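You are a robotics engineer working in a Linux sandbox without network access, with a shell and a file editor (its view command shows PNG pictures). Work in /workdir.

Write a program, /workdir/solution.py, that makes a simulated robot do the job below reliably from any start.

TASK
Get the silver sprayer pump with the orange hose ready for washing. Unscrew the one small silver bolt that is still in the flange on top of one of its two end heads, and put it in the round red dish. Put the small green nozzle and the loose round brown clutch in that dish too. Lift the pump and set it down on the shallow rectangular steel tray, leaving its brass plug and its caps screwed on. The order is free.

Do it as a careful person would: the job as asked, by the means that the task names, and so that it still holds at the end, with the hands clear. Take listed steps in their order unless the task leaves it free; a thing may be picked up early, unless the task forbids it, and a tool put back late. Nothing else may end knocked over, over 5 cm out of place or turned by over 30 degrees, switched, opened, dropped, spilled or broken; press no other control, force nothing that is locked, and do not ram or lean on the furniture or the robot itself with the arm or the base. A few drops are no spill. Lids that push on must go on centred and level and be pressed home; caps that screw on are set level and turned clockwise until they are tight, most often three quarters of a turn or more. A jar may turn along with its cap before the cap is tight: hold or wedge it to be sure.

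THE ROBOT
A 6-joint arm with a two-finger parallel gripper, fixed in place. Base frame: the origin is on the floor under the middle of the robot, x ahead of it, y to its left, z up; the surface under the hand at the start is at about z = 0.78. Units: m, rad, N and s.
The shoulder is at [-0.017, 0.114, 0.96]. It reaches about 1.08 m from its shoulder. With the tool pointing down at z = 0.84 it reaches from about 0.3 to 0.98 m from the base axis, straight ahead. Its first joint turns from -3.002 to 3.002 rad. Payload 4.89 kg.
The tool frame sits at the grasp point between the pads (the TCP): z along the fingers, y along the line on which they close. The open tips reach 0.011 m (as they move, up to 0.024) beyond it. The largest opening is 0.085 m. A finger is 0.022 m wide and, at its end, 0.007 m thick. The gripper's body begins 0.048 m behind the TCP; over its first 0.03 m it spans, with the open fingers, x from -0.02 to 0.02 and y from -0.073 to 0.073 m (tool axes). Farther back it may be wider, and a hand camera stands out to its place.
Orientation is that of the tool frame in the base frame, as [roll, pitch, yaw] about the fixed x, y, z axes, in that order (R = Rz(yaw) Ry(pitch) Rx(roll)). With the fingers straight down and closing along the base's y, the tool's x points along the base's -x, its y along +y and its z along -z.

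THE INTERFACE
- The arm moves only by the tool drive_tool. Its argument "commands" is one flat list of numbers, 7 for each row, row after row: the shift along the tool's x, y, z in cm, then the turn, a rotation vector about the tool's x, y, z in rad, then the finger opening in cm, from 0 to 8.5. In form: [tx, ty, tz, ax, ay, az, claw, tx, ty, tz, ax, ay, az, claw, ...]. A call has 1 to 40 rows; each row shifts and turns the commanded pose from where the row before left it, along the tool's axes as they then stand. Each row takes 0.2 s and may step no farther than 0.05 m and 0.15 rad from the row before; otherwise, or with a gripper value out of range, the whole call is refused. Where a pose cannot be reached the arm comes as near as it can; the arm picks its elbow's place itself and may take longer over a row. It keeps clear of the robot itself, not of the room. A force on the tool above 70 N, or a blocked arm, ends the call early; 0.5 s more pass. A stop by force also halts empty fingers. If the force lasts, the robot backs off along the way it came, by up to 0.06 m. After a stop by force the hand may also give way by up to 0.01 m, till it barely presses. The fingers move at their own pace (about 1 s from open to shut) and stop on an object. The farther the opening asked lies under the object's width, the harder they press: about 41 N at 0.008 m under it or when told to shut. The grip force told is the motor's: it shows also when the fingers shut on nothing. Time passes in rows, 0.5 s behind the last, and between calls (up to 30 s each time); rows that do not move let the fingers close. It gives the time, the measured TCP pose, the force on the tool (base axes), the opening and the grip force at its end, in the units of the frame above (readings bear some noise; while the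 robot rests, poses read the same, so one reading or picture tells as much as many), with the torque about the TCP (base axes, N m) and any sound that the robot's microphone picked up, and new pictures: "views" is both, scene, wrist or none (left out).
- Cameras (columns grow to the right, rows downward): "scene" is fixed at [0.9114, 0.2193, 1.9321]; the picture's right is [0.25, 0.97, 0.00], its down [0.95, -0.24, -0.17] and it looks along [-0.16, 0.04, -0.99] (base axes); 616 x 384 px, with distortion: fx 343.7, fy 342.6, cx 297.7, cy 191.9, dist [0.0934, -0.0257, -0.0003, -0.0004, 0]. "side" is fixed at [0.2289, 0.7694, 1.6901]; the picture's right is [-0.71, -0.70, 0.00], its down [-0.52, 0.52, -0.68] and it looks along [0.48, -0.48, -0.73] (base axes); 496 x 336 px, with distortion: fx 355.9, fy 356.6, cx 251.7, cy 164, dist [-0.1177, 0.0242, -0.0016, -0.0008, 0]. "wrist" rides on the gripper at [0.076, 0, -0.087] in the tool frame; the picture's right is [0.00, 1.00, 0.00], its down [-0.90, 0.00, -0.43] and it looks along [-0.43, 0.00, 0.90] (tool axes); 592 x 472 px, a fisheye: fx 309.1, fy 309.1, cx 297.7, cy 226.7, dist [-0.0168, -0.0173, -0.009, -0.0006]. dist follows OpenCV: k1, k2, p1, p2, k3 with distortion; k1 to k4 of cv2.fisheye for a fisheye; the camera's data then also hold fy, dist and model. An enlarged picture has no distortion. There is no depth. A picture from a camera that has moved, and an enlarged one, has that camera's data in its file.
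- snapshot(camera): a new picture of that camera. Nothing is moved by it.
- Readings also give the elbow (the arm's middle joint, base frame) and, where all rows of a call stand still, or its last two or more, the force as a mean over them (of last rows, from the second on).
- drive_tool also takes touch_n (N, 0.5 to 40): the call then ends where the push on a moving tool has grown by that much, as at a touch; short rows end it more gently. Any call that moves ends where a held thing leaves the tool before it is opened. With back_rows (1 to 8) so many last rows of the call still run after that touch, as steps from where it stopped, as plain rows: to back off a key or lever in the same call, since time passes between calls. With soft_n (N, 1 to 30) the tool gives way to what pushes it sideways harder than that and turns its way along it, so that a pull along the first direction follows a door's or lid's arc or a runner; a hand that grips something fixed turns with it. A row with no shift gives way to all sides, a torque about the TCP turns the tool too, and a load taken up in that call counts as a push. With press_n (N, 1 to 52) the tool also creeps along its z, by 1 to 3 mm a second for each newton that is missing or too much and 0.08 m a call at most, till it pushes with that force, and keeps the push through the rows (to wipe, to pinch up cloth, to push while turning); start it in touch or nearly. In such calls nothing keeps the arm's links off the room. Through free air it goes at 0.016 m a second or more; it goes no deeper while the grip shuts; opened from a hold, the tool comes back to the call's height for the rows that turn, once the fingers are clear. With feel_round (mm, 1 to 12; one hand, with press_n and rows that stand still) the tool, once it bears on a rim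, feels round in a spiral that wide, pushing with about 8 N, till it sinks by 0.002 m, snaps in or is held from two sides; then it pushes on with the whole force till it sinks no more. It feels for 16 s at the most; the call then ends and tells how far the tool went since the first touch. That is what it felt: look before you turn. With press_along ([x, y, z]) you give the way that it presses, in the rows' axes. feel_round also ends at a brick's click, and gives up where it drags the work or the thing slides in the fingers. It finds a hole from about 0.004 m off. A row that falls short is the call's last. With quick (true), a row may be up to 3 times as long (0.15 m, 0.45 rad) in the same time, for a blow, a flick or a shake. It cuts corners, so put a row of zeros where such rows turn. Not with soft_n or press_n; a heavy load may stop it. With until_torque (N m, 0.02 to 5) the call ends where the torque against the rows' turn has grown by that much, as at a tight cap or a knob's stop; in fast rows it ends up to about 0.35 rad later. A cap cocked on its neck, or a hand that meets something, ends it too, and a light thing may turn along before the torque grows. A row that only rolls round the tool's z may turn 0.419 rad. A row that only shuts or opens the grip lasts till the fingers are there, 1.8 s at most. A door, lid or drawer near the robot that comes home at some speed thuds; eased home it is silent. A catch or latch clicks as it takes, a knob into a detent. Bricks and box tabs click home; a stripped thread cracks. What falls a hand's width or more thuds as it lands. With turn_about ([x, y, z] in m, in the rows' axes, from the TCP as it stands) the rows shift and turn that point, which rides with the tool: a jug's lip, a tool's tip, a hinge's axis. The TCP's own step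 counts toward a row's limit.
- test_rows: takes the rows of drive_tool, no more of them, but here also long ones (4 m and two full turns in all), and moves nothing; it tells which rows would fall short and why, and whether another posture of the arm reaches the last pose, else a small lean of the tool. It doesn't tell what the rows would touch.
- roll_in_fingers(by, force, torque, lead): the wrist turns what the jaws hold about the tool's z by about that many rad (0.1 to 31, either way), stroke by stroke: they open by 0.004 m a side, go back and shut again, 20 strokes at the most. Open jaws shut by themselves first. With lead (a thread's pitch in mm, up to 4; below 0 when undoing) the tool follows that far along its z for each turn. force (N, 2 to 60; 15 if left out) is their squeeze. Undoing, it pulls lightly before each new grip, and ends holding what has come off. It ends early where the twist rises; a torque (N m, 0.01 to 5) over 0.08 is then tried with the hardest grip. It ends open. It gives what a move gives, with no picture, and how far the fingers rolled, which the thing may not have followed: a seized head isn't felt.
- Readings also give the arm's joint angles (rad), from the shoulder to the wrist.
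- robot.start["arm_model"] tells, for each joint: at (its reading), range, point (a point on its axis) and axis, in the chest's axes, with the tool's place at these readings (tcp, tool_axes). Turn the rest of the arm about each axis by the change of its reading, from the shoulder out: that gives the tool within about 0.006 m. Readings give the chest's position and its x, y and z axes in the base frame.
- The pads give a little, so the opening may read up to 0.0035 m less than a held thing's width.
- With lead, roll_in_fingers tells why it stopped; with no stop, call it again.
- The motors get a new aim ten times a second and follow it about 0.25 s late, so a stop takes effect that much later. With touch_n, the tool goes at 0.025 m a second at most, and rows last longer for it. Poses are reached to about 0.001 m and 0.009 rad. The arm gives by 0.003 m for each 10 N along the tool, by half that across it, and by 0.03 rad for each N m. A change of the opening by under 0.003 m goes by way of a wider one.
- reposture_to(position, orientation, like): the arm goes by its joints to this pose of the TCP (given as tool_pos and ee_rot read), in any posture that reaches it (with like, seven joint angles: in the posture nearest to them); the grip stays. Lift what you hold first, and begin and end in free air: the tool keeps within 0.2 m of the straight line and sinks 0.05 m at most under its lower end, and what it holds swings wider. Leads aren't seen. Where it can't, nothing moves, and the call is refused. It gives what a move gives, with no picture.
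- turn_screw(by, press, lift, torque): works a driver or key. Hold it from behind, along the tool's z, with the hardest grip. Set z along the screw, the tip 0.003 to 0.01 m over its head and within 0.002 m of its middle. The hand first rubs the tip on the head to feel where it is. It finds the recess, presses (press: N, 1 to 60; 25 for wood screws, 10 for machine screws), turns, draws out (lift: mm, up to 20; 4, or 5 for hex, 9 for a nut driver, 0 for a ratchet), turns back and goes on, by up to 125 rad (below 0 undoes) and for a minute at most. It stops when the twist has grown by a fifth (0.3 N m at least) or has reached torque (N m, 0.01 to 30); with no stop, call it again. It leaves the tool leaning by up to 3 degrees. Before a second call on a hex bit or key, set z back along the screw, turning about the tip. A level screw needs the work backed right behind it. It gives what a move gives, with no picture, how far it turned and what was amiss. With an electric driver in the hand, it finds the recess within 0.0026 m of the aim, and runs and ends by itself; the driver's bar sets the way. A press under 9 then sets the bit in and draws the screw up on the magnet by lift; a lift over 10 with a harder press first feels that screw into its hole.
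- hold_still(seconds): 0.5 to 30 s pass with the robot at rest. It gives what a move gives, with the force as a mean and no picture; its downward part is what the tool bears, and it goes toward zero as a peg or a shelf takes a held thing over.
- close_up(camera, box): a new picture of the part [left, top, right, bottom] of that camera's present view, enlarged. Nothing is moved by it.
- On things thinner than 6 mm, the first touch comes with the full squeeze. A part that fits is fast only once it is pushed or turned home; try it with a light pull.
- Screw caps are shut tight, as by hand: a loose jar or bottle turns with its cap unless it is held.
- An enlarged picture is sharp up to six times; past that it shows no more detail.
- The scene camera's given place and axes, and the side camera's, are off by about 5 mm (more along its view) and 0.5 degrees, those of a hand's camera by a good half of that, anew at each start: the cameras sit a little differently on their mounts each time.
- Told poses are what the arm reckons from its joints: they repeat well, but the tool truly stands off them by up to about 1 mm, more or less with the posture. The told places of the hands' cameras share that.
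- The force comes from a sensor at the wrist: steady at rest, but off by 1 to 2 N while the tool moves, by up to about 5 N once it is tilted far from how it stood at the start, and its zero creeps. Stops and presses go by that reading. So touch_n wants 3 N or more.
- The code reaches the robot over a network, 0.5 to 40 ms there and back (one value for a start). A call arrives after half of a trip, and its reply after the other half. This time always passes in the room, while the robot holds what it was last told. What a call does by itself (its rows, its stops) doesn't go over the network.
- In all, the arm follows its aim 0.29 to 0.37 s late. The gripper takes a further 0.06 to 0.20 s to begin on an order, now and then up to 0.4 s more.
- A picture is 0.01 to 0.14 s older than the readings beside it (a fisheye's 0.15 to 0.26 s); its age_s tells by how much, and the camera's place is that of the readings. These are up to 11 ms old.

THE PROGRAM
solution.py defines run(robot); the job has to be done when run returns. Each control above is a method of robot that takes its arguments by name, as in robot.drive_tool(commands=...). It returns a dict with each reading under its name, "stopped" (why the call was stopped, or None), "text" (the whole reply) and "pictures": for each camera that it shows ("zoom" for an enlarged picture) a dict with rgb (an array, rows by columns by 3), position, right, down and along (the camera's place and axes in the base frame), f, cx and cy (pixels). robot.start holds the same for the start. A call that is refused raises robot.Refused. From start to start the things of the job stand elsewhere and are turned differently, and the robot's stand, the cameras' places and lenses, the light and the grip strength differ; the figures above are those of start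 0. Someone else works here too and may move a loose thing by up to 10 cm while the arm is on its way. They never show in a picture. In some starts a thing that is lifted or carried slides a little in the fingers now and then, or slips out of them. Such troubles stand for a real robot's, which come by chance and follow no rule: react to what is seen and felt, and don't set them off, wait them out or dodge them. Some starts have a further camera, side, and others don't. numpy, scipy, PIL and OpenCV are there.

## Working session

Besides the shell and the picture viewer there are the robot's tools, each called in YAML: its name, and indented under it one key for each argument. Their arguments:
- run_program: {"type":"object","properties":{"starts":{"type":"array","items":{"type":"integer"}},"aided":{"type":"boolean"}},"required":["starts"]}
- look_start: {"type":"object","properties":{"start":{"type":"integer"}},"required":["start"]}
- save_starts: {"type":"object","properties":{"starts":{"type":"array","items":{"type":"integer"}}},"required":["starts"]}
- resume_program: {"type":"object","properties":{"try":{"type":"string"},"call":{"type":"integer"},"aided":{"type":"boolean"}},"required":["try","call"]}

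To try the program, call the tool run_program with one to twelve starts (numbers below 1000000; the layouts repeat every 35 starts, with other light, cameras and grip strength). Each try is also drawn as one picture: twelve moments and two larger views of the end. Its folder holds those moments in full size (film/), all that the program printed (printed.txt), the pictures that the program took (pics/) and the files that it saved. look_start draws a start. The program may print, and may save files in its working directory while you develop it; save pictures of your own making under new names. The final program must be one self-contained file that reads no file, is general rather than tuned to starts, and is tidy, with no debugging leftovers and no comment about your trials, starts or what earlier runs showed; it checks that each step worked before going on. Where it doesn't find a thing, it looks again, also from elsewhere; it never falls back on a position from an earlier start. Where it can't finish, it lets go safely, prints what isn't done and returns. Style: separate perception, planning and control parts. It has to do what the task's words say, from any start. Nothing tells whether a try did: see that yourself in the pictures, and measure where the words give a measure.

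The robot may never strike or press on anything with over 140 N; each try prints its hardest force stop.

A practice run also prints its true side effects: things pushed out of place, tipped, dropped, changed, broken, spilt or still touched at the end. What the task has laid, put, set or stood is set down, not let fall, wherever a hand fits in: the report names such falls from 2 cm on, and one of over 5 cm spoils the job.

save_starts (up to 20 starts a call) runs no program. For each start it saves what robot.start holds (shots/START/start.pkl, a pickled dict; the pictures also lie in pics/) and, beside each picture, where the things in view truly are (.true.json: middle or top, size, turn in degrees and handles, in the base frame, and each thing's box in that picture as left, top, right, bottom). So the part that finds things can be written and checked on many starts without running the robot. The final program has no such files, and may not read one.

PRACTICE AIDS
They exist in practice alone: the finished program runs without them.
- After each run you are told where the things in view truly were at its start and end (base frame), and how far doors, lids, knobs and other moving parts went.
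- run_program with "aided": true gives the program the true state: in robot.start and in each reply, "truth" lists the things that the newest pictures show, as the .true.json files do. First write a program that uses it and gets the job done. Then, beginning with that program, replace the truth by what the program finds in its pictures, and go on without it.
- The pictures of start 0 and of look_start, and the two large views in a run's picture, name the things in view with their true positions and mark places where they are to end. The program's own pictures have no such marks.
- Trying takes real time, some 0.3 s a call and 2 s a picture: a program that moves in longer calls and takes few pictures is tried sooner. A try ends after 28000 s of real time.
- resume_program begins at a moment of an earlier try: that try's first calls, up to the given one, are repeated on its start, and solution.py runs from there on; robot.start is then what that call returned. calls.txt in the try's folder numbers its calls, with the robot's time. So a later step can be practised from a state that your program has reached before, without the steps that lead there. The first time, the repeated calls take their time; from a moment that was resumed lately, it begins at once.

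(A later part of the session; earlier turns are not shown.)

```bash
cd /workdir && ls && grep -n "spanner_in_hand" -r src && grep -n "JAW" -r src
```

```text
__pycache__
build.sh
dev
pics
runs
shots
solution.py
src
src_031
src_035
src_039
src_045
src_050
src_053
src_054
src_059
src_063
start0
v
src/p5_job.py:193:        spanner, held_at = self.spanner_in_hand(spanner, held_at)
src/p5_job.py:197:            spanner, held_at = self.spanner_in_hand(spanner, held_at)
src/p5_job.py:221:    def spanner_in_hand(self, spanner, held_at):
src/p2_shapes.py:97:JAW = Shape("jaw", [
src/p2_shapes.py:106:    *JAW.strokes,
src/p5_job.py:223:        seen = self.scout.measure(self.scout.look(), JAW, spanner.carried(held_at, self.arm.pose), 12 * MM)
src/p5_job.py:224:        if seen.score < JAW.sure:
```

```bash
cd /workdir && cat src/p5_job.py
```

```text
# ======================================================================================
# The job
# ======================================================================================

TRIES = 6
SWEEP = 0.75                # one pull of the spanner
PLAIN_PATCH = 55 * MM ** 2  # more than glints on the screws in the dish can change


class Job:
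    """The steps of the job. Each checks its own result and may be begun afresh after trouble."""

    def __init__(self, robot):
        self.arm = Arm(robot)
        self.scout = Scout(robot, self.arm)
        self.hand = Hand(self.arm, self.scout)
        self.under_way = self.floor_before = None
        self.in_dish = []
        self.bolt_on_pump = PORTS[0]
        self.hole = None
        self.spanner_laid, self.spanner_stripe = True, 0.0
        self.pump_offset = PUMP_OFFSET
        self.spanner_home = self.pump_home = self.tray_home = None

    def attempt(self, what, step):
        """Whether a step gets done within a few tries."""
        for _ in range(TRIES):
            try:
                step()
                return True
            except Slipped:
                load = self.hand.part.shape.name if self.hand.part else "load"
                print(f"While trying to {what}: the {load} has slipped out of the fingers.")
            except Trouble as trouble:
                print(f"While trying to {what}: {trouble}.")
            self.hand.let_go()
        return False

    def look_pump_over(self):
        """Notes which head has the bolt, so that the pump can be set down with that head in the open."""
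        pump, bolt = self.scout.study_flanges()
        self.bolt_on_pump = pump.own(bolt.pos)

    # ---- Into the dish ----

    def put_in_dish(self, part):
        """Brings a part to the dish unless it is there already, and looks to see that it has arrived."""
        view, dish, perch = self.look_into_dish(part)
        if self.under_way is not part:
            self.under_way, self.floor_before = part, floor_plan(view, dish)
        if perch or not self.has_arrived(part, view, dish):
            hang = self.fetch(part, view, dish, perch)
            self.lay_in_dish(part, dish, floor_plan(view, dish), hang)
            view, dish, perch = self.look_into_dish(part)
            if perch or not self.has_arrived(part, view, dish):
                raise Trouble(f"the {part.shape.name} is not seen in the dish")
        self.in_dish.append((self.scout.known[part.shape.name].pos - dish.pos, part.radius))

    def look_into_dish(self, part):
        """A view of the dish, its place, and that of a small part if it has come to rest on the rim."""
        view, dish = self.scout.find(DISH)
        last = self.scout.known.get(part.shape.name)
        if not part.small or last is None or apart(last.pos, dish.pos) > 0.15:
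            return view, dish, None
        return view, dish, lump_on_rim(self.scout.enlarge(view, dish.pos + DISH_RIM * UP, 98 * MM), dish)

    def has_arrived(self, part, view, dish):
        """Whether a part was last seen in the dish, or left the fingers by it and shows as a change there.
        The change has to be a plain one unless the fingers were well inside the rim."""
        last = self.scout.known.get(part.shape.name)
        if last is None or last.score > 0:
            return last is not None and apart(last.pos, dish.pos) < 0.07
        least = part.patch if apart(last.pos, dish.pos) < 0.055 else max(part.patch, PLAIN_PATCH)
        return apart(last.pos, dish.pos) < 0.11 and area_changed(self.floor_before, view, dish) > least

    def fetch(self, part, view, dish, perch):
        """Gets a part into the hand. Returns how far it reaches below the grasp point."""
        if perch:
            self.hand.take(on_rim(part), view, perch)
        elif part is LOOSE_BOLT:
            return self.fetch_bolt(dish)
        else:
            self.hand.take(part, *self.scout.find(part.shape))
        return fingertip(part.width)

    def lay_in_dish(self, part, dish, floor, hang):
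        """Carries the held part over the dish, following it if it has been moved, and sets the part down."""
        for _ in range(3):
            laid = [(*(dish.pos + spot)[:2], radius, BENCH + 0.02) for spot, radius in self.in_dish]
            release = plan_release(part, dish, floor, np.reshape(laid, (-1, 4)))
            above = release.moved((OVER_RIMS - OVER_SCREWS + hang - fingertip(part.width)) * UP)
            self.hand.carry_to_dish(above, dish, hang)
            seen = locate(self.scout.look(), DISH, dish, SHOVE)
            if apart(seen.pos, dish.pos) < 10 * MM:
                self.hand.ease(release)
                return self.hand.release()
            dish, floor = seen, None
        raise Trouble("the dish is not under the hand")

    # ---- The bolt ----

    def fetch_bolt(self, dish):
        """Takes the bolt from its flange, or from where it has fallen. Returns how far it reaches down."""
        pump, bolt = self.scout.study_flanges()
        if bolt.score > 0:
            self.take_bolt_out(pump, bolt, dish)
            return fingertip(LOOSE_BOLT.width) + BOLT_LENGTH
        if self.hole is None:
            raise Trouble("no bolt is seen in the flanges")
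        elsewhere = [(self.hole, 10 * MM), (dish.pos + DISH_RIM * UP, 76 * MM)]
        self.hand.take(LOOSE_BOLT, *self.scout.find_fallen(FALLEN_BOLT, elsewhere))
        return fingertip(LOOSE_BOLT.width)

    def take_bolt_out(self, pump, bolt, dish):
        """Loosens and unscrews the bolt, and ends with it in the fingers."""
        top = self.touch_bolt(bolt)
        bolt = bolt.at(max(BENCH, top - fingertip(0) - BOLT_TOP))
        loosened_earlier = self.hole is not None
        if not loosened_earlier and not self.loosen_by_hand(bolt, top):
            self.loosen_with_spanner(pump, bolt, top)
        self.scout.memorise(bolt.pos, dish.pos)
        self.hole, self.scout.known[FALLEN_BOLT.name] = bolt.pos + BOLT_TOP * UP, Place(bolt.pos)
        self.unscrew(bolt, top)

    def touch_bolt(self, bolt):
        """The height of the tool at which the shut fingers touch the bolt's top."""
        above = on_bolt(bolt, 0, BENCH + BOLT_TOP + fingertip(0) + 12 * MM).moved(3 * MM * heading(bolt.angle))
        self.arm.travel(above, 0.0)
        touched = self.arm.feel(above.moved(-16.5 * MM * UP), force=3, speed=CREEP)
        top = self.arm.pose.pos[2]
        self.arm.move(above, speed=SLOW)
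        if not touched or top < above.pos[2] - 15 * MM:
            raise Trouble("the bolt's head is not felt")
        return top

    def straddle(self, bolt, turn, top):
        """Lowers the open fingers round the bolt's head. Returns their height."""
        pose = on_bolt(bolt, turn, top - 4.6 * MM)
        self.arm.travel(pose.moved(12 * MM * UP), OFF_THE_HEAD)
        if self.arm.feel(pose, speed=CREEP) and self.arm.pose.pos[2] > pose.pos[2] + 1.5 * MM:
            raise Trouble("the fingers do not get round the bolt's head")
        self.arm.move(pose, speed=GENTLE, settle=1)
        return pose.pos[2]

    def loosen_by_hand(self, bolt, top):
        """Whether the bolt follows the fingers through the first part of a turn, where it is tight."""
        flats, gained = self.scout.look_at_flats(bolt), 0.0
        while gained < SIXTH / 2:
            start = square_on(bolt, flats, -0.7)
            turn = min(0.7, 0.7 - start)
            height = self.straddle(bolt, start, top)
            self.arm.drive(stroke(bolt, height, start, start, start + turn), turn_about=list(PIVOT))
            self.arm.grip(OFF_THE_HEAD)
            before, flats = flats, self.scout.look_at_flats(bolt)
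            followed = wrap(flats - before - turn / 2, SIXTH) + turn / 2
            if followed < 0.35 * turn:
                return False
            gained += followed
        return True

    def unscrew(self, bolt, top):
        """Turns the bolt a sixth at a time, until a light pull brings it away. The hand gives way
        to sideways strain, which would bind the bolt in its hole."""
        arm = self.arm
        turn = start = square_on(bolt, self.scout.look_at_flats(bolt), -SIXTH / 2)
        height = self.straddle(bolt, start, top)
        rest = arm.force
        for _ in range(int(6 * BOLT_LENGTH / PITCH)):
            rows = stroke(bolt, height, turn, start, SIXTH / 2)
            height += PITCH * (SIXTH / 2 - start) / (2 * np.pi)
            turn, start = SIXTH / 2, -SIXTH / 2
            held = on_bolt(bolt, turn, height)
            arm.drive(rows + [(held.moved(2 * MM * UP), 0.0)] * 5, turn_about=list(PIVOT))
            if not 8 * MM < arm.width < 13 * MM:
                raise Trouble("the fingers have lost the bolt's head")
            strain = arm.force - rest
            if strain[2] > -2.2 and not arm.feel(held.moved(BOLT_LENGTH * UP), force=3, speed=CREEP):
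                self.hand.part = LOOSE_BOLT
                return self.hand.relax()
            arm.move(held, speed=SLOW, settle=1)
            bolt = replace(bolt, pos=bolt.pos + 0.04 * MM * strain.clip(-4, 4) * (1, 1, 0))
        raise Trouble("the bolt does not come out")

    # ---- The spanner, for a bolt that is too tight for the fingers ----

    def loosen_with_spanner(self, pump, bolt, top):
        """Pulls with the spanner until the head is seen to have turned, and lays the spanner back."""
        flats = self.scout.flats(bolt)
        spanner, held_at = self.lift_spanner(*self.find_spanner())
        self.hand.carry(self.arm.aim.at(OVER_PUMP + fingertip(0)))
        spanner, held_at = self.spanner_in_hand(spanner, held_at)
        for _ in range(3):
            line = spanner_line(pump, bolt, flats, SWEEP)
            self.pull_spanner(spanner, held_at, at_height(bolt.pos, top - 3.4 * MM), line)
            spanner, held_at = self.spanner_in_hand(spanner, held_at)
            before, flats = flats, self.scout.flats(bolt)
            if abs(wrap(flats - before, SIXTH)) > 0.15:
                return self.lay_spanner_back(spanner, held_at)
        self.lay_spanner_back(spanner, held_at)
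        raise Trouble("the spanner has not turned the bolt")

    def find_spanner(self):
        """A view of the spanner lying flat, and its place."""
        on_edge = not self.spanner_laid and self.scout.spanner_on_edge()
        if on_edge:
            self.hand.topple(UPRIGHT_SPANNER, *on_edge)
        return self.scout.find(SPANNER)

    def lift_spanner(self, view, spanner):
        """Gets the spanner just off the bench and into the open. Returns where it lay and where the hand gripped it."""
        if self.spanner_home is None:
            self.spanner_home, self.spanner_stripe = spanner, stripe(view, spanner)
        spanner = self.hand.take(LOOSE_SPANNER, view, spanner)
        self.spanner_laid, grasp = False, self.arm.aim
        self.hand.carry(grasp.moved(4 * MM * UP), speed=GENTLE)
        self.hand.ease(self.arm.aim.moved(drawing_out(spanner, grasp, self.hand.obstacles(LOOSE_SPANNER))), SLOW)
        return spanner, grasp

    def spanner_in_hand(self, spanner, held_at):
        """The spanner's place as seen in the hand, and the hand's pose."""
        seen = self.scout.measure(self.scout.look(), JAW, spanner.carried(held_at, self.arm.pose), 12 * MM)
        if seen.score < JAW.sure:
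            raise Trouble("the spanner's jaw is not seen in the hand")
        return seen, self.arm.pose

    def pull_spanner(self, spanner, held_at, centre, line):
        """Pushes the jaw onto the head along a line, turns it and draws it off."""
        arm, jaw = self.arm, (spanner.pos - held_at.pos) * (1, 1, 0) @ held_at.rotation
        seated = Pose.placing(jaw, centre, natural(line + held_at.yaw - spanner.angle, centre))
        ready = seated.moved(-20 * MM * heading(line))
        self.hand.carry(arm.aim.at(OVER_PUMP + fingertip(0)), ready.at(OVER_PUMP + fingertip(0)), ready)
        arm.grip(0.0)
        arm.settle_on(ready)
        sweep, push = 0.0, max(1.0, 3.3 - arm.force @ heading(line))
        for wiggle in (0, 0, 1, -1, 1.5, -1.5, 0.5, -0.5, 1, -1):
            left = (seated.pos - arm.pose.pos) @ heading(line)
            if left < 2.5 * MM:
                sweep = SWEEP
                break
            aside = seated.moved(wiggle * MM * heading(line + np.pi / 2) - left * heading(line))
            arm.drive([(arm.aim.toward(aside, row / 5), 0.0) for row in range(1, 6)],
                      press_n=float(push), press_along=list(heading(line) @ seated.rotation))
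        pivot = (centre - arm.pose.pos) * (1, 1, 0) @ arm.aim.rotation
        turns = sweep * np.array([*np.linspace(0, 1, 16), 1, 0.93])
        arm.drive([(Pose.placing(pivot, centre, seated.yaw + turn), 0.0) for turn in turns])
        self.hand.carry(arm.aim.moved(-25 * MM * heading(line + turns[-1])), speed=SLOW)
        self.hand.relax()

    def lay_spanner_back(self, spanner, held_at):
        """Slides the held spanner in at its old place, under whatever overhangs it, and sets it down."""
        hand, home, start = self.hand, self.spanner_home, self.arm.aim
        columns = hand.obstacles(LOOSE_SPANNER)
        back = spanner.carrying(held_at, home).at(BENCH + fingertip(0) + 5 * MM)
        back = replace(back, yaw=natural(back.yaw, back.pos))
        clear = back.moved(drawing_out(home, back, columns))
        height = passing_height(start.pos, clear.pos, 0.11, columns) + fingertip(0)
        hand.carry(start.at(height), clear.at(height), clear)
        hand.ease(back, SLOW)
        hand.ease(self.arm.aim.moved(-7 * MM * UP), CREEP)
        hand.release()
        self.scout.known[SPANNER.name], self.spanner_laid = home, True

    def turn_spanner_over(self, view, spanner):
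        """Turns the spanner end over end, over the place where it belongs."""
        arm, hand, home = self.arm, self.hand, self.spanner_home
        spanner = hand.take(SPANNER_RING, view, spanner)
        self.spanner_laid, grasp = False, arm.aim
        site = Place(home.point((-0.1, 0, 0)), home.angle + np.pi).at(BENCH)
        upright, *over = plan_turning_over((spanner.point(RING) - grasp.pos) @ grasp.rotation, site)
        hand.carry(grasp.moved(4 * MM * UP), speed=GENTLE)
        hand.carry(grasp.moved(0.03 * UP), speed=SLOW)
        hand.carry(grasp.moved(0.15 * UP))
        hand.carry(upright.moved(15 * MM * UP))
        arm.grip(arm.width - 2 * MM)
        if not hand.ease(upright.moved(-8 * MM * UP), CREEP):
            raise Trouble("the spanner's jaw does not meet the bench")
        rise = (arm.aim.pos[2] - upright.pos[2]) * UP
        hand.carry(*(pose.moved(rise * share) for pose, share in zip(over, np.linspace(1, 0, len(over)))), speed=SLOW)
        hand.ease(arm.aim.moved(-15 * MM * UP), CREEP)
        hand.release()
        self.scout.known[SPANNER.name] = Place(arm.aim.pos - RING[0] * heading(site.angle), site.angle).at(BENCH)

    def tidy_spanner(self):
        """Makes sure that a borrowed spanner has been laid down where it was found, the same way up."""
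        for _ in range(TRIES if self.spanner_home else 0):
            view, spanner = self.find_spanner()
            astray = out_of_place(spanner, self.spanner_home)
            if not astray and stripe(view, spanner) < 0.45 * self.spanner_stripe:
                self.turn_spanner_over(view, spanner)
            elif astray or not self.spanner_laid:
                self.lay_spanner_back(*self.lift_spanner(view, spanner))
            else:
                return
        if self.spanner_home:
            raise Trouble("the spanner does not lie as it was found")

    # ---- The pump ----

    def set_pump_in_tray(self):
        """Moves the pump until it is seen standing level in the tray."""
        corrections = 0
        for count in range(2 * TRIES):
            views, pump = self.scout.size_up_pump()
            self.pump_home = self.pump_home or pump
            if self.tray_home is None or apart(pump.pos, self.tray_home.pos) > 0.22:
                self.bring_pump(views[0], pump, wary=count == 0)
                corrections = 0
            elif stands_in_tray(pump, self.setting(pump, self.tray_home)):
                return
            else:
                self.right_pump(views, pump, trusting=corrections < 3)
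                corrections += 1
        raise Trouble("the pump does not stand on the floor of the tray")

    def setting(self, pump, tray):
        """The pump's place in the tray, with the bolt's end toward the open bench."""
        return plan_setting(pump, tray, self.bolt_on_pump, self.pump_offset)

    def bring_pump(self, view, pump, wary):
        """Carries the pump to the tray. When wary, it turns back unless the tray is seen to be still there."""
        tray = self.tidy_tray()
        pump, grasp = self.lift_pump(view, pump)
        self.hand.steer(*(pump.carrying(grasp, place) for place in plan_approach(pump, self.setting(pump, tray))))
        gone = wary and locate(self.scout.look(), TRAY_RIM, tray, 5 * MM, 0.05).score < 0.6 * TRAY_RIM.sure
        (self.take_pump_home if gone else self.lower_pump)(pump, grasp, tray)

    def right_pump(self, views, pump, trusting):
        """Moves a pump that stands beside the tray or on its rim, aiming a little away from the end that
        is propped up. Where it hides the rim that it rests on, the tray may be trusted to be unmoved."""
        tray = self.scout.known[TRAY.name]
        seen = locate(views, TRAY_RIM, tray, SHOVE, 0.6)
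        if seen.score >= TRAY_RIM.sure:
            tray, usable = seen, not out_of_place(seen, self.tray_home, np.pi)
        else:
            usable = trusting and propped_up(pump)
        lifted = self.lift_pump(views[0], pump)
        if apart(pump.pos, self.setting(pump, tray).pos) < 15 * MM:
            self.pump_offset -= np.clip(0.06 * pump.lean, -1.2 * MM, 2.4 * MM)
        (self.lower_pump if usable else self.take_pump_home)(*lifted, tray)

    def tidy_tray(self):
        """The place of the empty tray, which is first drawn back if the pump has shoved it."""
        view, tray = self.scout.find(TRAY)
        if self.tray_home and out_of_place(tray, self.tray_home, np.pi):
            tray = self.hand.take(EMPTY_TRAY, view, tray)
            self.hand.steer(tray.carrying(self.arm.aim, self.tray_home, np.pi))
            self.hand.release()
            tray = self.scout.find(TRAY)[1]
            if out_of_place(tray, self.tray_home, np.pi):
                raise Trouble("the tray is out of its place")
        return tray

    def lift_pump(self, view, pump):
        """Lifts the pump and levels it. Returns where it stood and where the hand gripped it."""
        pump, grasp = self.hand.take_pump(view, pump), self.arm.pose
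        self.hand.carry(grasp.moved(12 * MM * UP), speed=GENTLE)
        self.hand.steer(pump.carrying(grasp, Place(at_height(pump.pos, PUMP_LIFTED), pump.angle)))
        return pump, grasp

    def take_pump_home(self, pump, grasp, tray):
        """Puts the pump back where it first stood, so that the tray can be seen whole."""
        way = plan_approach(self.pump_home, self.setting(self.pump_home, tray))
        self.hand.steer(*(pump.carrying(grasp, place) for place in reversed(way)))
        self.hand.let_go()

    def lower_pump(self, pump, grasp, tray):
        self.tray_home = self.tray_home or tray
        self.hand.steer(pump.carrying(grasp, self.setting(pump, tray).at(PUMP_LIFTED)))
        self.hand.let_go()


def run(robot):
    job = Job(robot)
    job.attempt("look the pump over", job.look_pump_over)
    steps = {
        "put the clutch in the dish": lambda: job.put_in_dish(LOOSE_CLUTCH),
        "put the nozzle in the dish": lambda: job.put_in_dish(LOOSE_NOZZLE),
        "set the pump in the tray": job.set_pump_in_tray,
        "unscrew the bolt and put it in the dish": lambda: job.put_in_dish(LOOSE_BOLT),
        "put the spanner back": job.tidy_spanner,
        "leave the pump standing in the tray": job.set_pump_in_tray,
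    }
    # What fell too close to the pump can be reached once the pump has gone, so there are two rounds.
    for _ in range(2):
        steps = {what: step for what, step in steps.items() if not job.attempt(what, step)}
    job.hand.let_go()
    for what in steps:
        print(f"Not done: {what}.")
```

```bash
cd /workdir && cat src/p2_shapes.py && cat dev/t39.py
```

```text
# What the things look like from above, in mm; heights count from the bench.

def both_ways(*strokes):
    """The strokes and their copies turned by half a turn."""
    return [*strokes, *(replace(stroke, points=turned(stroke.points, np.pi), across=stroke.across + np.pi)
                        for stroke in strokes)]


def hexagon(across_flats):
    angles = np.radians(np.arange(30, 391, 60))
    return across_flats / np.sqrt(3) * np.column_stack([np.cos(angles), np.sin(angles)])


PORT_HEIGHT, BOLT_TOP, HOLE_SPACING = 80 * MM, 81.7 * MM, 20.7 * MM

# Until the hand camera's place on its mount is known, things may look this much higher than they are.
DEPTH_ERRORS = tuple(MM * np.arange(-8, 9, 4))

PORT = Shape("port", [
    ring("edge", 77.4, (0, 0), 10.4, 48, 2),
    ring("edge", 83.7, (0, 0), 5.8, 32),
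    ring("edge", 83.7, (0, 0), 3.4, 24),
], coarse=0.6 * MM, fine=0.1 * MM, period=0.0, sure=0.35, heights=DEPTH_ERRORS)

HEX_HEAD = Shape("bolt head", [line("edge", 81.6, hexagon(9.7), 60)],
                 coarse=0.25 * MM, fine=0.1 * MM, period=np.pi / 3)

EMPTY_HOLE = Shape("empty hole", [ring("edge", 77.1, (0, 0), 2.8, 24)],
                   coarse=0.25 * MM, fine=0.1 * MM, period=0.0)

CLUTCH = Shape("clutch", both_ways(
    ring("edge", 11, (0, 0), 25, 16, 1.5, arc=(33, 153)),
    ring("edge", 11, (16, 0), 3.6, 10),
    line("edge", 11, [(20, 11.5), (13, 11.3), (5, 9), (-4, 9), (-7, 7), (-9, 2), (-9, -2), (-12, -6), (-16, -7.2)],
         16, 1.5),
    ring("light", 11, (0, 0), 20, 8, 1.5, arc=(50, 140)),
    line("light", 11, [(-18, -9), (-10, -7.5), (-7, -4), (-6, 5)], 6, -1),
    ring("light", 11, (16, 0), 1, 2, -0.5),
    ring("busy", 11, (0, 0), 19, 8, -1.5, arc=(45, 150)),
), coarse=2 * MM, fine=0.4 * MM, period=np.pi, sure=0.62)

NOZZLE = Shape("nozzle", [
    line("green", 6, [(-7, 0), (7, 0)], 8),
    line("green", 6, [(2, -2.5), (7, -2.5), (7, 2.5), (2, 2.5)], 8),
    line("green", 6, box(-13, 13, -8, 8), 24, -3),
    line("edge", 6, [(0, -3), (-9, -3), (-9, 3), (0, 3)], 12, 0.5),
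    line("edge", 6, [(0, -4.6), (9, -4.6), (9, 4.6), (0, 4.6)], 12, 0.5),
], coarse=2 * MM, fine=0.3 * MM)

DISH_RIM = 28 * MM
DISH = Shape("dish", [
    ring("red", 28, (0, 0), 76, 48, 2),
    ring("red", 28, (0, 0), 95, 48, -2),
    ring("red", 12, (0, 0), 52, 32),
    ring("edge", 28, (0, 0), 80, 64, 2),
    ring("edge", 28, (0, 0), 75.5, 48),
    ring("edge", 12, (0, 0), 60.5, 48),
], coarse=4 * MM, fine=1 * MM, period=0.0, sure=0.45)

TRAY_RIM = Shape("tray", both_ways(
    line("edge", 22, [(-86, 67), (86, 67)], 40, 1.4),
    line("edge", 22, [(94, -59), (94, 59)], 28),
    line("edge", 2, [(-80, 61), (80, 61), (88, 53), (88, -53)], 40, 0.8),
    line("ridge", 22, [(-86, 67), (86, 67), (94, 59), (94, -59), (86, -67)], 70, 2.5),
), coarse=4 * MM, fine=0.5 * MM, period=np.pi, sure=0.26)

TRAY = replace(TRAY_RIM, sure=0.36, strokes=[
    *TRAY_RIM.strokes, line("busy", 2, [*box(-65, 65, -38, 38), (-30, 0), (65, 0)], 40, -14)])

# The pump's x points away from its clutch drum; its origin is midway between the two ports.
PORTS = MM * np.array([[0, -121.1, 0], [0, 121.1, 0]])
PUMP = Shape("pump", [
    line("edge", 77, [(10, -37), (-37, -37)], 10, 0.7),
    line("edge", 77, [(10, 37), (-37, 37)], 10, 0.7),
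    line("edge", 79, box(-27, -1, -26, 26), 24, 1.5),
    line("edge", 79, [(-40, -63.5), (-53, -63.5), (-75.3, -37), (-75.3, 22), (-67.7, 44), (-40, 44), (-40, -63.5)],
         44, 3),
    line("edge", 82, box(-62.6, -51.6, -21, 15.5), 20),
    line("edge", 88.5, [(-124, -40), (-124, 40)], 12),
    line("edge", 88.5, [(-115.5, -40), (-115.5, 40)], 12),
    line("edge", 77, [(32.5, -32), (32.5, 32)], 10, 0.7),
    line("edge", 88.5, hexagon(25) + (18, 0), 18, 0.7),
    ring("edge", 77, (0, -121.1), 10.4, 14),
    ring("edge", 77, (0, 121.1), 10.4, 14),
    line("orange", 40, [(-71, -98), (-56, -110), (-36, -117)], 10),
    ring("orange", 50, (-99, -80), 7, 8, 0.5),
    ring("warm", 88.5, (18, 0), 6, 6, 0.5),
], coarse=4 * MM, fine=0.6 * MM, sure=0.35, heights=DEPTH_ERRORS)

# A pump that rests on something is nearer to the camera, and matches less well.
TILTED_PUMP = replace(PUMP, heights=tuple(MM * np.arange(0, 25, 6)), sure=0.2)

# The spanner's origin is the middle of its open jaw, which faces along x. In the hand only
# the jaw shows, and the pads fix its direction.
JAW = Shape("jaw", [
    ring("edge", 6, (0, 0), 11.2, 18, 2, arc=(45, 315)),
    line("edge", 6, [(9, 5.3), (-2, 5.3), (-4.3, 0), (-2, -5.3), (9, -5.3)], 12, 2),
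    ring("light", 6, (0, 0), 8, 8, 2, arc=(60, 300)),
    line("light", 6, [(0, 0), (10, 0)], 4, -1),
    ring("light", 6, (0, 0), 15, 8, -1, arc=(-130, 130)),
], coarse=1 * MM, fine=0.3 * MM, period=0.0, sure=0.25)

SPANNER = Shape("10 mm spanner", [
    *JAW.strokes,
    line("edge", 4, [(-13, 3.9), (-100, 3.9)], 16),
    line("edge", 4, [(-13, -3.9), (-100, -3.9)], 16),
], coarse=2 * MM, fine=0.3 * MM, sure=0.66)

# After a fall the spanner may stand on its edge. This shape's origin is the middle of the shaft.
SPANNER_EDGE = Shape("spanner's edge", both_ways(
    line("ridge", 13, [(0, 0), (70, 0)], 16, 2),
    line("edge", 12, [(-55, 2.3), (55, 2.3)], 22),
    line("light", 15, [(60, 0), (72, 0)], 4, 0.5),
    line("ridge", 12, [(82, 0), (100, 0)], 6, -1),
    line("busy", 8, [(-50, 16), (50, 16)], 16, -0.7),
), coarse=2 * MM, fine=0.5 * MM, period=np.pi, sure=0.6)

# A bolt that has fallen may lie or stand any way up, so it is little more than a lump on plain ground.
FALLEN_BOLT = Shape("bolt", [
    ring("edge", 6, (0, 0), 6, 24, 2),
    ring("warm", 6, (0, 0), 3.5, 8),
    ring("busy", 5, (0, 0), 2.5, 8),
    ring("busy", 5, (0, 0), 5.5, 16, 2),
    ring("busy", 5, (0, 0), 12, 24, -1.5),
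], coarse=1 * MM, fine=0.5 * MM, period=0.0, sure=0.25)
import json,glob,sys,pickle,os
exec(open('/workdir/dev/core.py').read())
def pic(f):
    d=json.load(open(f)); d['rgb']=cv2.imread(f[:-5]+'.png')[...,::-1]; return View(d,balance=np.ones(3))
def cases():
    out=[]
    for run in sorted(glob.glob('/workdir/runs/05[3459]_*')+glob.glob('/workdir/runs/06[03]_*')):
        k=0
        for f in sorted(glob.glob(run+'/pics/*_zoom.json'),key=lambda f:int(f.split('/')[-1].split('_')[0])):
            d=json.load(open(f)); p=np.array(d['position'])
            if abs(p[2]-(0.78+0.105+0.0244+0.087))<0.003 and k<(3 if '156' in run else 1):
                k+=1; out.append(f)
    return out
def guess_of(v,z=0.8847):
    h,w=v.rgb.shape[:2]; ray=np.array([(w/2-v.centre[0])/v.focal[0],(h/2-v.centre[1])/v.focal[1],1])@v.axes
    p=v.position+ray*(z+6*MM-v.position[2])/ray[2]
    return Place(at_height(p,z),bearing(v.axes[0])+np.pi/2)
if __name__=='__main__':
    res=[]
    for f in cases():
        v=pic(f); g=guess_of(v)
        best=max((locate(v,JAW,guess_of(v,0.8847+dz*MM),12*MM,0.3) for dz in (-6,-3,0,3,6)),key=lambda p:p.score)
        res.append((round(best.score,2),f[14:26],np.round(guess_of(v,best.pos[2]).own(best.pos)*1000,1)[:2].tolist(),round((best.pos[2]-0.8847)*1000),f))
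    pickle.dump(res,open('/workdir/dev/jaws.pkl','wb'))
    print(len(res))
    for r in sorted(res)[:14]: print(r[:4])
    print(np.percentile([r[0] for r in res],[25,50,75]))
```

```bash
cd /workdir && cat src/p2_perception.py
```

```text
# ======================================================================================
# Perception
# ======================================================================================

class View:
    """A picture together with its camera, corrected by a shift and a twist, and its colour balance."""

    def __init__(self, picture, shift=(0, 0, 0), twist=(0, 0, 0), balance=None):
        self.rgb = np.ascontiguousarray(picture["rgb"])
        self.position = np.array(picture["position"]) + shift
        self.axes = Rotation.from_rotvec(twist).apply([picture[axis] for axis in ("right", "down", "along")])
        self.focal = np.array([picture["f"], picture.get("fy") or picture["f"]])
        self.centre = np.array([picture["cx"], picture["cy"]])
        self.fisheye = picture.get("model") == "fisheye"
        self.radial = list(picture.get("dist", ()))[:4 if self.fisheye else 2]
        if balance is None:
            colours = self.rgb[::4, ::4].reshape(-1, 3).astype(np.float32)
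            grey = np.median(colours[(colours.max(1) > 60) & (colours.max(1) < 250)], axis=0)
            balance = grey.mean() / grey
        self.balance = balance

    def project(self, points):
        """The pixels of points; those far outside the lens's field get (-1000, -1000)."""
        local = (np.asarray(points) - self.position) @ self.axes.T
        off_axis = np.linalg.norm(local[..., :2], axis=-1, keepdims=True) + 1e-9
        angle = np.arctan2(off_axis, local[..., 2:])
        spread = angle if self.fisheye else np.tan(np.minimum(angle, 1.0))
        spread = spread * np.polyval([*self.radial[::-1], 1.0], spread ** 2)
        pixels = self.centre + self.focal * local[..., :2] / off_axis * spread
        return np.where(angle < 1.0, pixels, -1000.0)

    def grain(self, point):
        """The size of one pixel at a point."""
        return np.linalg.norm(point - self.position) / self.focal[0]

    def passes(self, target, point):
        """How far from a point, on its level, the line of sight to a target passes."""
        sight = target - self.position
        return apart(self.position + sight * (point[2] - self.position[2]) / sight[2], point)


class Plan:
    """What a view shows, redrawn as a square plan of one level. Cell [i, j] lies i steps
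    along x and j steps along y from the corner."""

    def __init__(self, view, centre, cells, step, blur=0.0):
        offsets = step * np.arange(-cells, cells + 1)
        self.points = centre + np.stack(np.meshgrid(offsets, offsets, 0.0, indexing="ij"), -1)[:, :, 0]
        pixels = view.project(self.points).astype(np.float32)
        self.seen = np.all((pixels >= 1) & (pixels <= np.array(view.rgb.shape[1::-1]) - 2), axis=-1)
        grain = view.grain(centre)
        source = cv2.GaussianBlur(view.rgb, (0, 0), max(0.3, 0.35 * step / grain))
        self.rgb = cv2.remap(source, pixels, None, cv2.INTER_LINEAR, borderMode=cv2.BORDER_REPLICATE)
        self.rgb = (self.rgb * view.balance).astype(np.float32)
        self.blur = max(0.7, 0.6 * grain / step, blur / step)
        self.step = step
        self.layers = {}

    def layer(self, name):
        """How strongly each cell shows a colour (by name) or an edge (by its direction's number)."""
        if name not in self.layers:
            self.layers[name] = np.where(self.seen, self.work_out(name), 0).astype(np.float32)
        return self.layers[name]

    def share(self, name, points):
        """The mean of a layer at these points."""
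        cells = np.rint((np.asarray(points) - self.points[0, 0])[:, :2] / self.step).astype(int)
        return float(self.layer(name)[tuple(np.clip(cells, 0, len(self.points) - 1).T)].mean())

    def work_out(self, name):
        """Computes a layer: up to one for a full match."""
        if name == "busy":
            return ramp(np.abs(self.edges), 0.3, 0.7)
        if name == "clutter":
            tint = np.log(self.rgb + 8) - np.log(self.rgb + 8).mean(axis=-1, keepdims=True)
            return np.maximum(self.layer("busy"), ramp(np.linalg.norm(tint, axis=-1), 0.25, 0.35))
        if name == "near clutter":
            dense = ramp(cv2.GaussianBlur(self.layer("clutter"), (0, 0), 12 * MM / self.step), 0.2, 0.35)
            return cv2.GaussianBlur(dense, (0, 0), 40 * MM / self.step)
        if not isinstance(name, str):
            twice = 2 * np.pi * name / DIRECTIONS
            return np.cos(twice) * self.edges.real + np.sin(twice) * self.edges.imag
        red, green, blue = np.moveaxis(self.rgb + 8, -1, 0)
        if name == "red":
            return ramp(1 - green / red, 0.3, 0.5) * ramp((green - blue) / (red - np.minimum(blue, red - 1)), 0.3, 0.15)
        if name == "orange":
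            return ramp(1 - blue / red, 0.3, 0.5) * ramp((green - blue) / (red - np.minimum(blue, red - 1)), 0.15, 0.3)
        if name == "green":
            return ramp(1 - red / green, 0.2, 0.45) * ramp(1 - blue / green, 0.1, 0.25)
        if name == "warm":
            return ramp(1 - blue / red, 0.03, 0.2)
        shade = np.log(red + green + blue)
        span, full = {"light": (8 * MM, 0.4), "ridge": (2 * MM, 0.12)}[name]
        return np.clip((shade - cv2.GaussianBlur(shade, (0, 0), span / self.step)) / full, -1, 1)

    @cached_property
    def edges(self):
        return edge_field(self.rgb, self.blur)


def edge_field(rgb, blur):
    """Edges as complex numbers: twice the direction across them, with a strength of up to one."""
    shade = cv2.GaussianBlur(np.log(rgb.astype(np.float32) + 20), (0, 0), blur)
    slope = (np.gradient(shade, axis=0) + 1j * np.gradient(shade, axis=1)) * 3 * blur
    energy = np.mean(np.abs(slope) ** 2, axis=-1).astype(np.float32)
    size = 2 * int(round(1.5 * blur)) + 1
    return np.mean(slope ** 2, axis=-1) / (cv2.dilate(energy, np.ones((size, size))) + 0.1 ** 2)


def ramp(value, zero, one):
    return np.clip((value - zero) / (one - zero), 0, 1)


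DIRECTIONS = 16


@dataclass(frozen=True)
class Stroke:
    """Points of a thing, all at one height, where a layer should be high (or, with a
    negative weight, low). Edge points also have the direction across their edge."""
    layer: str
    points: np.ndarray
    across: np.ndarray
    weight: float


def line(layer, height, corners, count, weight=1.0):
    """Points spread evenly along a line through corners; lengths are in mm."""
    corners = np.array(corners, float) @ [1, 1j]
    sides = np.diff(corners)
    ends = np.concatenate([[0], np.cumsum(np.abs(sides))])
    stations = (np.arange(count) + 0.5) / count * ends[-1]
    points = np.interp(stations, ends, corners)
    across = np.angle(sides[np.searchsorted(ends, stations) - 1]) + np.pi / 2
    return Stroke(layer, MM * np.column_stack([points.real, points.imag, np.full(count, height)]), across, weight)


def ring(layer, height, centre, radius, count, weight=1.0, arc=(0, 360)):
    angles = np.radians(np.linspace(*arc, 2 * count + 1))[1::2]
    points = np.array(centre) + radius * np.column_stack([np.cos(angles), np.sin(angles)])
    return Stroke(layer, MM * np.column_stack([points, np.full(count, height)]), angles, weight)


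def box(left, right, low, high):
    return [(left, low), (right, low), (right, high), (left, high), (left, low)]


@dataclass(frozen=True)
class Shape:
    """What a thing looks like from above. It is matched on grids from coarse to fine, at each of
    some heights above a guess, and counts as found with a score of at least sure."""
    name: str
    strokes: list
    coarse: float
    fine: float
    period: float = 2 * np.pi
    sure: float = 0.5
    heights: tuple = (0.0,)

    @cached_property
    def radius(self):
        return max(apart(stroke.points, (0, 0)).max() for stroke in self.strokes)

    @cached_property
    def middle(self):
        points = np.vstack([stroke.points for stroke in self.strokes])
        return (points.min(axis=0) + points.max(axis=0)) / 2


def match(views, shape, guess, reach, swing, step, count=1):
    """The best places for a shape within reach and swing of a guess, on a grid of this step."""
    cells, margin = int(np.ceil(reach / step)), int(shape.radius / step) + 2
    plans = {z: [Plan(view, guess.pos + z * UP, cells + margin, step, 1.5 * shape.fine) for view in views]
             for z in {stroke.points[0, 2] for stroke in shape.strokes}}

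    @lru_cache(maxsize=None)
    def layer(z, name):
        return np.mean([plan.layer(name) for plan in plans[z]], axis=0)

    swing = min(swing, shape.period / 2)
    angles = guess.angle + np.linspace(-swing, swing, 2 * int(np.ceil(swing * shape.radius / step / 1.5)) + 1)
    size = 2 * cells + 1
    best, best_angle = np.full((size, size), -np.inf, np.float32), np.zeros((size, size))
    for angle in angles:
        total = np.zeros((size, size), np.float32)
        for stroke in shape.strokes:
            z = stroke.points[0, 2]
            corners = margin + np.rint(turned(stroke.points, angle)[:, :2] / step).astype(int)
            directions = np.rint((stroke.across + angle) / np.pi * DIRECTIONS).astype(int) % DIRECTIONS
            part = np.zeros_like(total)
            for (i, j), direction in zip(corners.tolist(), directions.tolist()):
                part += layer(z, direction if stroke.layer == "edge" else stroke.layer)[i:i + size, j:j + size]
            total += part * np.float32(stroke.weight / len(corners))
        best_angle[total > best] = angle
        best = np.maximum(best, total)
    best /= sum(stroke.weight for stroke in shape.strokes if stroke.weight > 0)
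    places = []
    for _ in range(count):
        i, j = np.unravel_index(np.argmax(best), best.shape)
        places.append(Place(guess.pos + step * np.array([i - cells, j - cells, 0]), best_angle[i, j],
                            score=float(best[i, j])))
        best[max(0, i - margin):i + margin, max(0, j - margin):j + margin] = -np.inf
    return places


def refine(views, shape, place):
    """Sharpens a coarse match. The score is that of the first finer grid."""
    step, scores = shape.coarse, []
    while step > shape.fine:
        reach, step = (1.5 if scores else 2.5) * step, max(step / 2.5, shape.fine)
        place, = match(views, shape, place, reach, reach / shape.radius, step)
        scores.append(place.score)
    return replace(place, score=scores[0])


def locate(views, shape, guess, reach, swing=np.pi):
    """The best match near a guess, however poor, in one view or in a list of them."""
    views = views if isinstance(views, list) else [views]
    best, second = match(views, shape, guess, reach, swing, shape.coarse, count=2)
    places = [best, second] if second.score > 0.6 * best.score else [best]
    return max((refine(views, shape, place) for place in places), key=lambda place: place.score)


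def locate_in_depth(view, shape, guess, reach, swing=np.pi):
    """The best match near a guess at any of a shape's heights."""
    return max((locate(view, shape, guess.at(guess.pos[2] + height), reach, swing) for height in shape.heights),
               key=lambda place: place.score)


def fit_in_space(views, shape, guess, reach, swing, blur):
    """The place and tilt, within reach and swing of a guess, at which a shape's edges agree best with some views."""
    strokes = [stroke for stroke in shape.strokes if stroke.layer == "edge"]
    points = np.vstack([stroke.points for stroke in strokes])
    along = np.array([heading(across + np.pi / 2) for stroke in strokes for across in stroke.across])
    weights = np.concatenate([np.full(len(stroke.points), stroke.weight / len(stroke.points)) for stroke in strokes])
    pivot = np.average(points, axis=0, weights=weights)
    dashes, centre = np.stack([points, points + MM * along]) - pivot, guess.point(pivot)
    angles = np.array([guess.angle, guess.lean, guess.roll])
    fields = [edge_field(view.rgb, max(0.7, blur / view.grain(centre))) for view in views]
    fields = [np.dstack([field.real, field.imag]).astype(np.float32) for field in fields]

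    def mismatch(changes):
        axes = attitude(*(angles[:, None] + changes[3:]))
        placed = centre + changes[:3].T[:, None] + dashes[:, None] @ axes.transpose(0, 2, 1)
        agreement = []
        for view, field in zip(views, fields):
            start, end = view.project(placed).astype(np.float32)
            edges = cv2.remap(field, start, None, cv2.INTER_LINEAR) @ [1, 1j]
            agreement.append(-(edges * np.exp(-2j * np.angle((end - start) @ [1j, 1]))).real)
        return -np.average(np.mean(agreement, axis=0), axis=-1, weights=weights)

    best = differential_evolution(mismatch, [(-reach, reach)] * 3 + [(-swing, swing)] * 3, popsize=20, maxiter=80,
                                  tol=0, mutation=(0.3, 0.8), recombination=0.9, seed=0, polish=False,
                                  vectorized=True, updating="deferred")
    angles += best.x[3:]
    return Place(centre + best.x[:3] - attitude(*angles) @ pivot, *angles, score=-best.fun)


def candidates(view, shape):
    """Likely places of a thing within the arm's reach in an overview, best first."""
    middle = view.position + view.axes[2] * (BENCH - view.position[2]) / view.axes[2, 2]
    middle = at_height((middle + view.position) / 2, BENCH)
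    if view.grain(middle) > shape.coarse:
        return []
    places = match([view], shape, Place(middle), min(0.65, 0.8 * (view.position[2] - BENCH)), np.pi, shape.coarse, 3)
    places = sorted((refine([view], shape, place) for place in places), key=lambda place: -place.score)
    return [place for place in places if place.score > 0.7 * shape.sure and 0.3 < apart(place.pos, SHOULDER) < 1.2]


def fit_mount(sightings, pump, mount):
    """The hand camera's shift and twist on its mount, and the pump's place, that best explain
    where the pump's ports were seen. A sighting is (tool axes, view, place seen, port)."""
    def misses(values):
        place = Place(pump.pos + (*values[:2], 0), pump.angle + values[2])
        errors = [(mount + values[3:]) / np.repeat([2.5 * MM, 0.005], 3)]
        for axes, view, seen, port in sightings:
            ray = Rotation.from_rotvec(axes @ values[6:]).apply(seen.pos + PORT_HEIGHT * UP - view.position)
            eye, target = view.position + axes @ values[3:6], place.point(port) + PORT_HEIGHT * UP
            errors.append((eye + ray * (target[2] - eye[2]) / ray[2] - target)[:2] / (0.2 * MM))
        return np.concatenate(errors)

    values = least_squares(misses, np.zeros(9), x_scale=1 * MM).x
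    return mount + values[3:], Place(pump.pos + (*values[:2], 0), pump.angle + values[2], score=pump.score)


def stripe(view, spanner):
    """How much darker the middle of the spanner's shaft is than its ends. Only one face has a stripe."""
    def shade(*spans):
        points = spanner.point([(x, 0, 4.5 * MM) for span in spans for x in MM * np.arange(*span)])
        pixels = view.project(points).astype(np.float32)[None]
        return np.log(np.median(cv2.remap(view.rgb, pixels, None, cv2.INTER_LINEAR).sum(axis=-1)) + 30)

    return shade((-16, -6), (-116, -111)) - shade((-100, -25))


def difference(before, after, slack, discount=0.0):
    """How far each cell of a plan differs from all within slack cells in an earlier one, whatever
    the exposure. With a discount, changes count for less where there was much to be seen."""
    was, now = np.log(before.rgb + 20), np.log(after.rgb + 20)
    now -= np.median(now - was, axis=(0, 1))
    near = np.ones((2 * slack + 1,) * 2)
    low, high = cv2.erode(was, near), cv2.dilate(was, near)
    beyond = np.maximum(now - high, low - now).max(axis=-1) - discount * (high - low).max(axis=-1)
    return cv2.GaussianBlur((beyond * (before.seen & after.seen)).clip(0), (0, 0), 2.5)


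def floor_plan(view, dish):
    return Plan(view, dish.pos + 6 * MM * UP, 80, 1 * MM)


def lump_on_rim(view, dish):
    """The place, facing the dish's middle, of a grey or green thing that rests on the red rim, or else nothing.
    Hue is the cue, because glints on the rim are as bright as such a thing."""
    angles, radii = np.radians(np.arange(360)), MM * np.arange(66, 80)
    points = dish.pos + DISH_RIM * UP + radii[:, None, None] * np.array([heading(angle) for angle in angles])
    smooth = cv2.GaussianBlur(view.rgb, (0, 0), max(0.3, 0.5 * MM / view.grain(dish.pos)))
    shades = np.log(cv2.remap(smooth, view.project(points).astype(np.float32), None, cv2.INTER_LINEAR) + 20.0)
    hue = shades[..., 1] - shades[..., 2]
    excess = (hue - median_filter(hue, (1, 41), mode="wrap")).clip(0)
    profile = gaussian_filter1d(excess[abs(radii - 73.5 * MM) < 4 * MM].mean(axis=0), 2, mode="wrap")
    if profile.max() < 0.085:
        return None
    weights = excess ** 2 * (abs(wrap(angles - angles[profile.argmax()])) < 0.15)
    middle = np.average(points, axis=(0, 1), weights=weights)
    return Place(middle, bearing(dish.pos - middle), score=profile.max())


def area_changed(before, view, dish):
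    """The area in which the dish's floor differs from an earlier plan of it, with the two laid together at best."""
    inside = apart(before.points, before.points.mean(axis=(0, 1))) < 66 * MM
    plans = (floor_plan(view, Place(dish.pos + (x, y, 0))) for x in (-MM, 0, MM) for y in (-MM, 0, MM))
    return min(np.sum(difference(before, after, 1)[inside] > 0.19) for after in plans) * before.step ** 2


def newcomers(before, after, centre):
    """The middles of small patches that differ between two views from one pose, clearest first."""
    old, new = (Plan(view, centre + 5 * MM * UP, 200, 1 * MM) for view in (before, after))
    change = difference(old, new, 3, 0.3) * (apart(new.points, centre) < 0.2)
    count, labels = cv2.connectedComponents((change > 0.08).astype(np.uint8))
    patches = sorted((labels == label for label in range(1, count)), key=lambda patch: -change[patch].max())
    return [at_height(np.average(new.points[patch], axis=0, weights=change[patch]), BENCH)
            for patch in patches if 10 < patch.sum() < 900]
```

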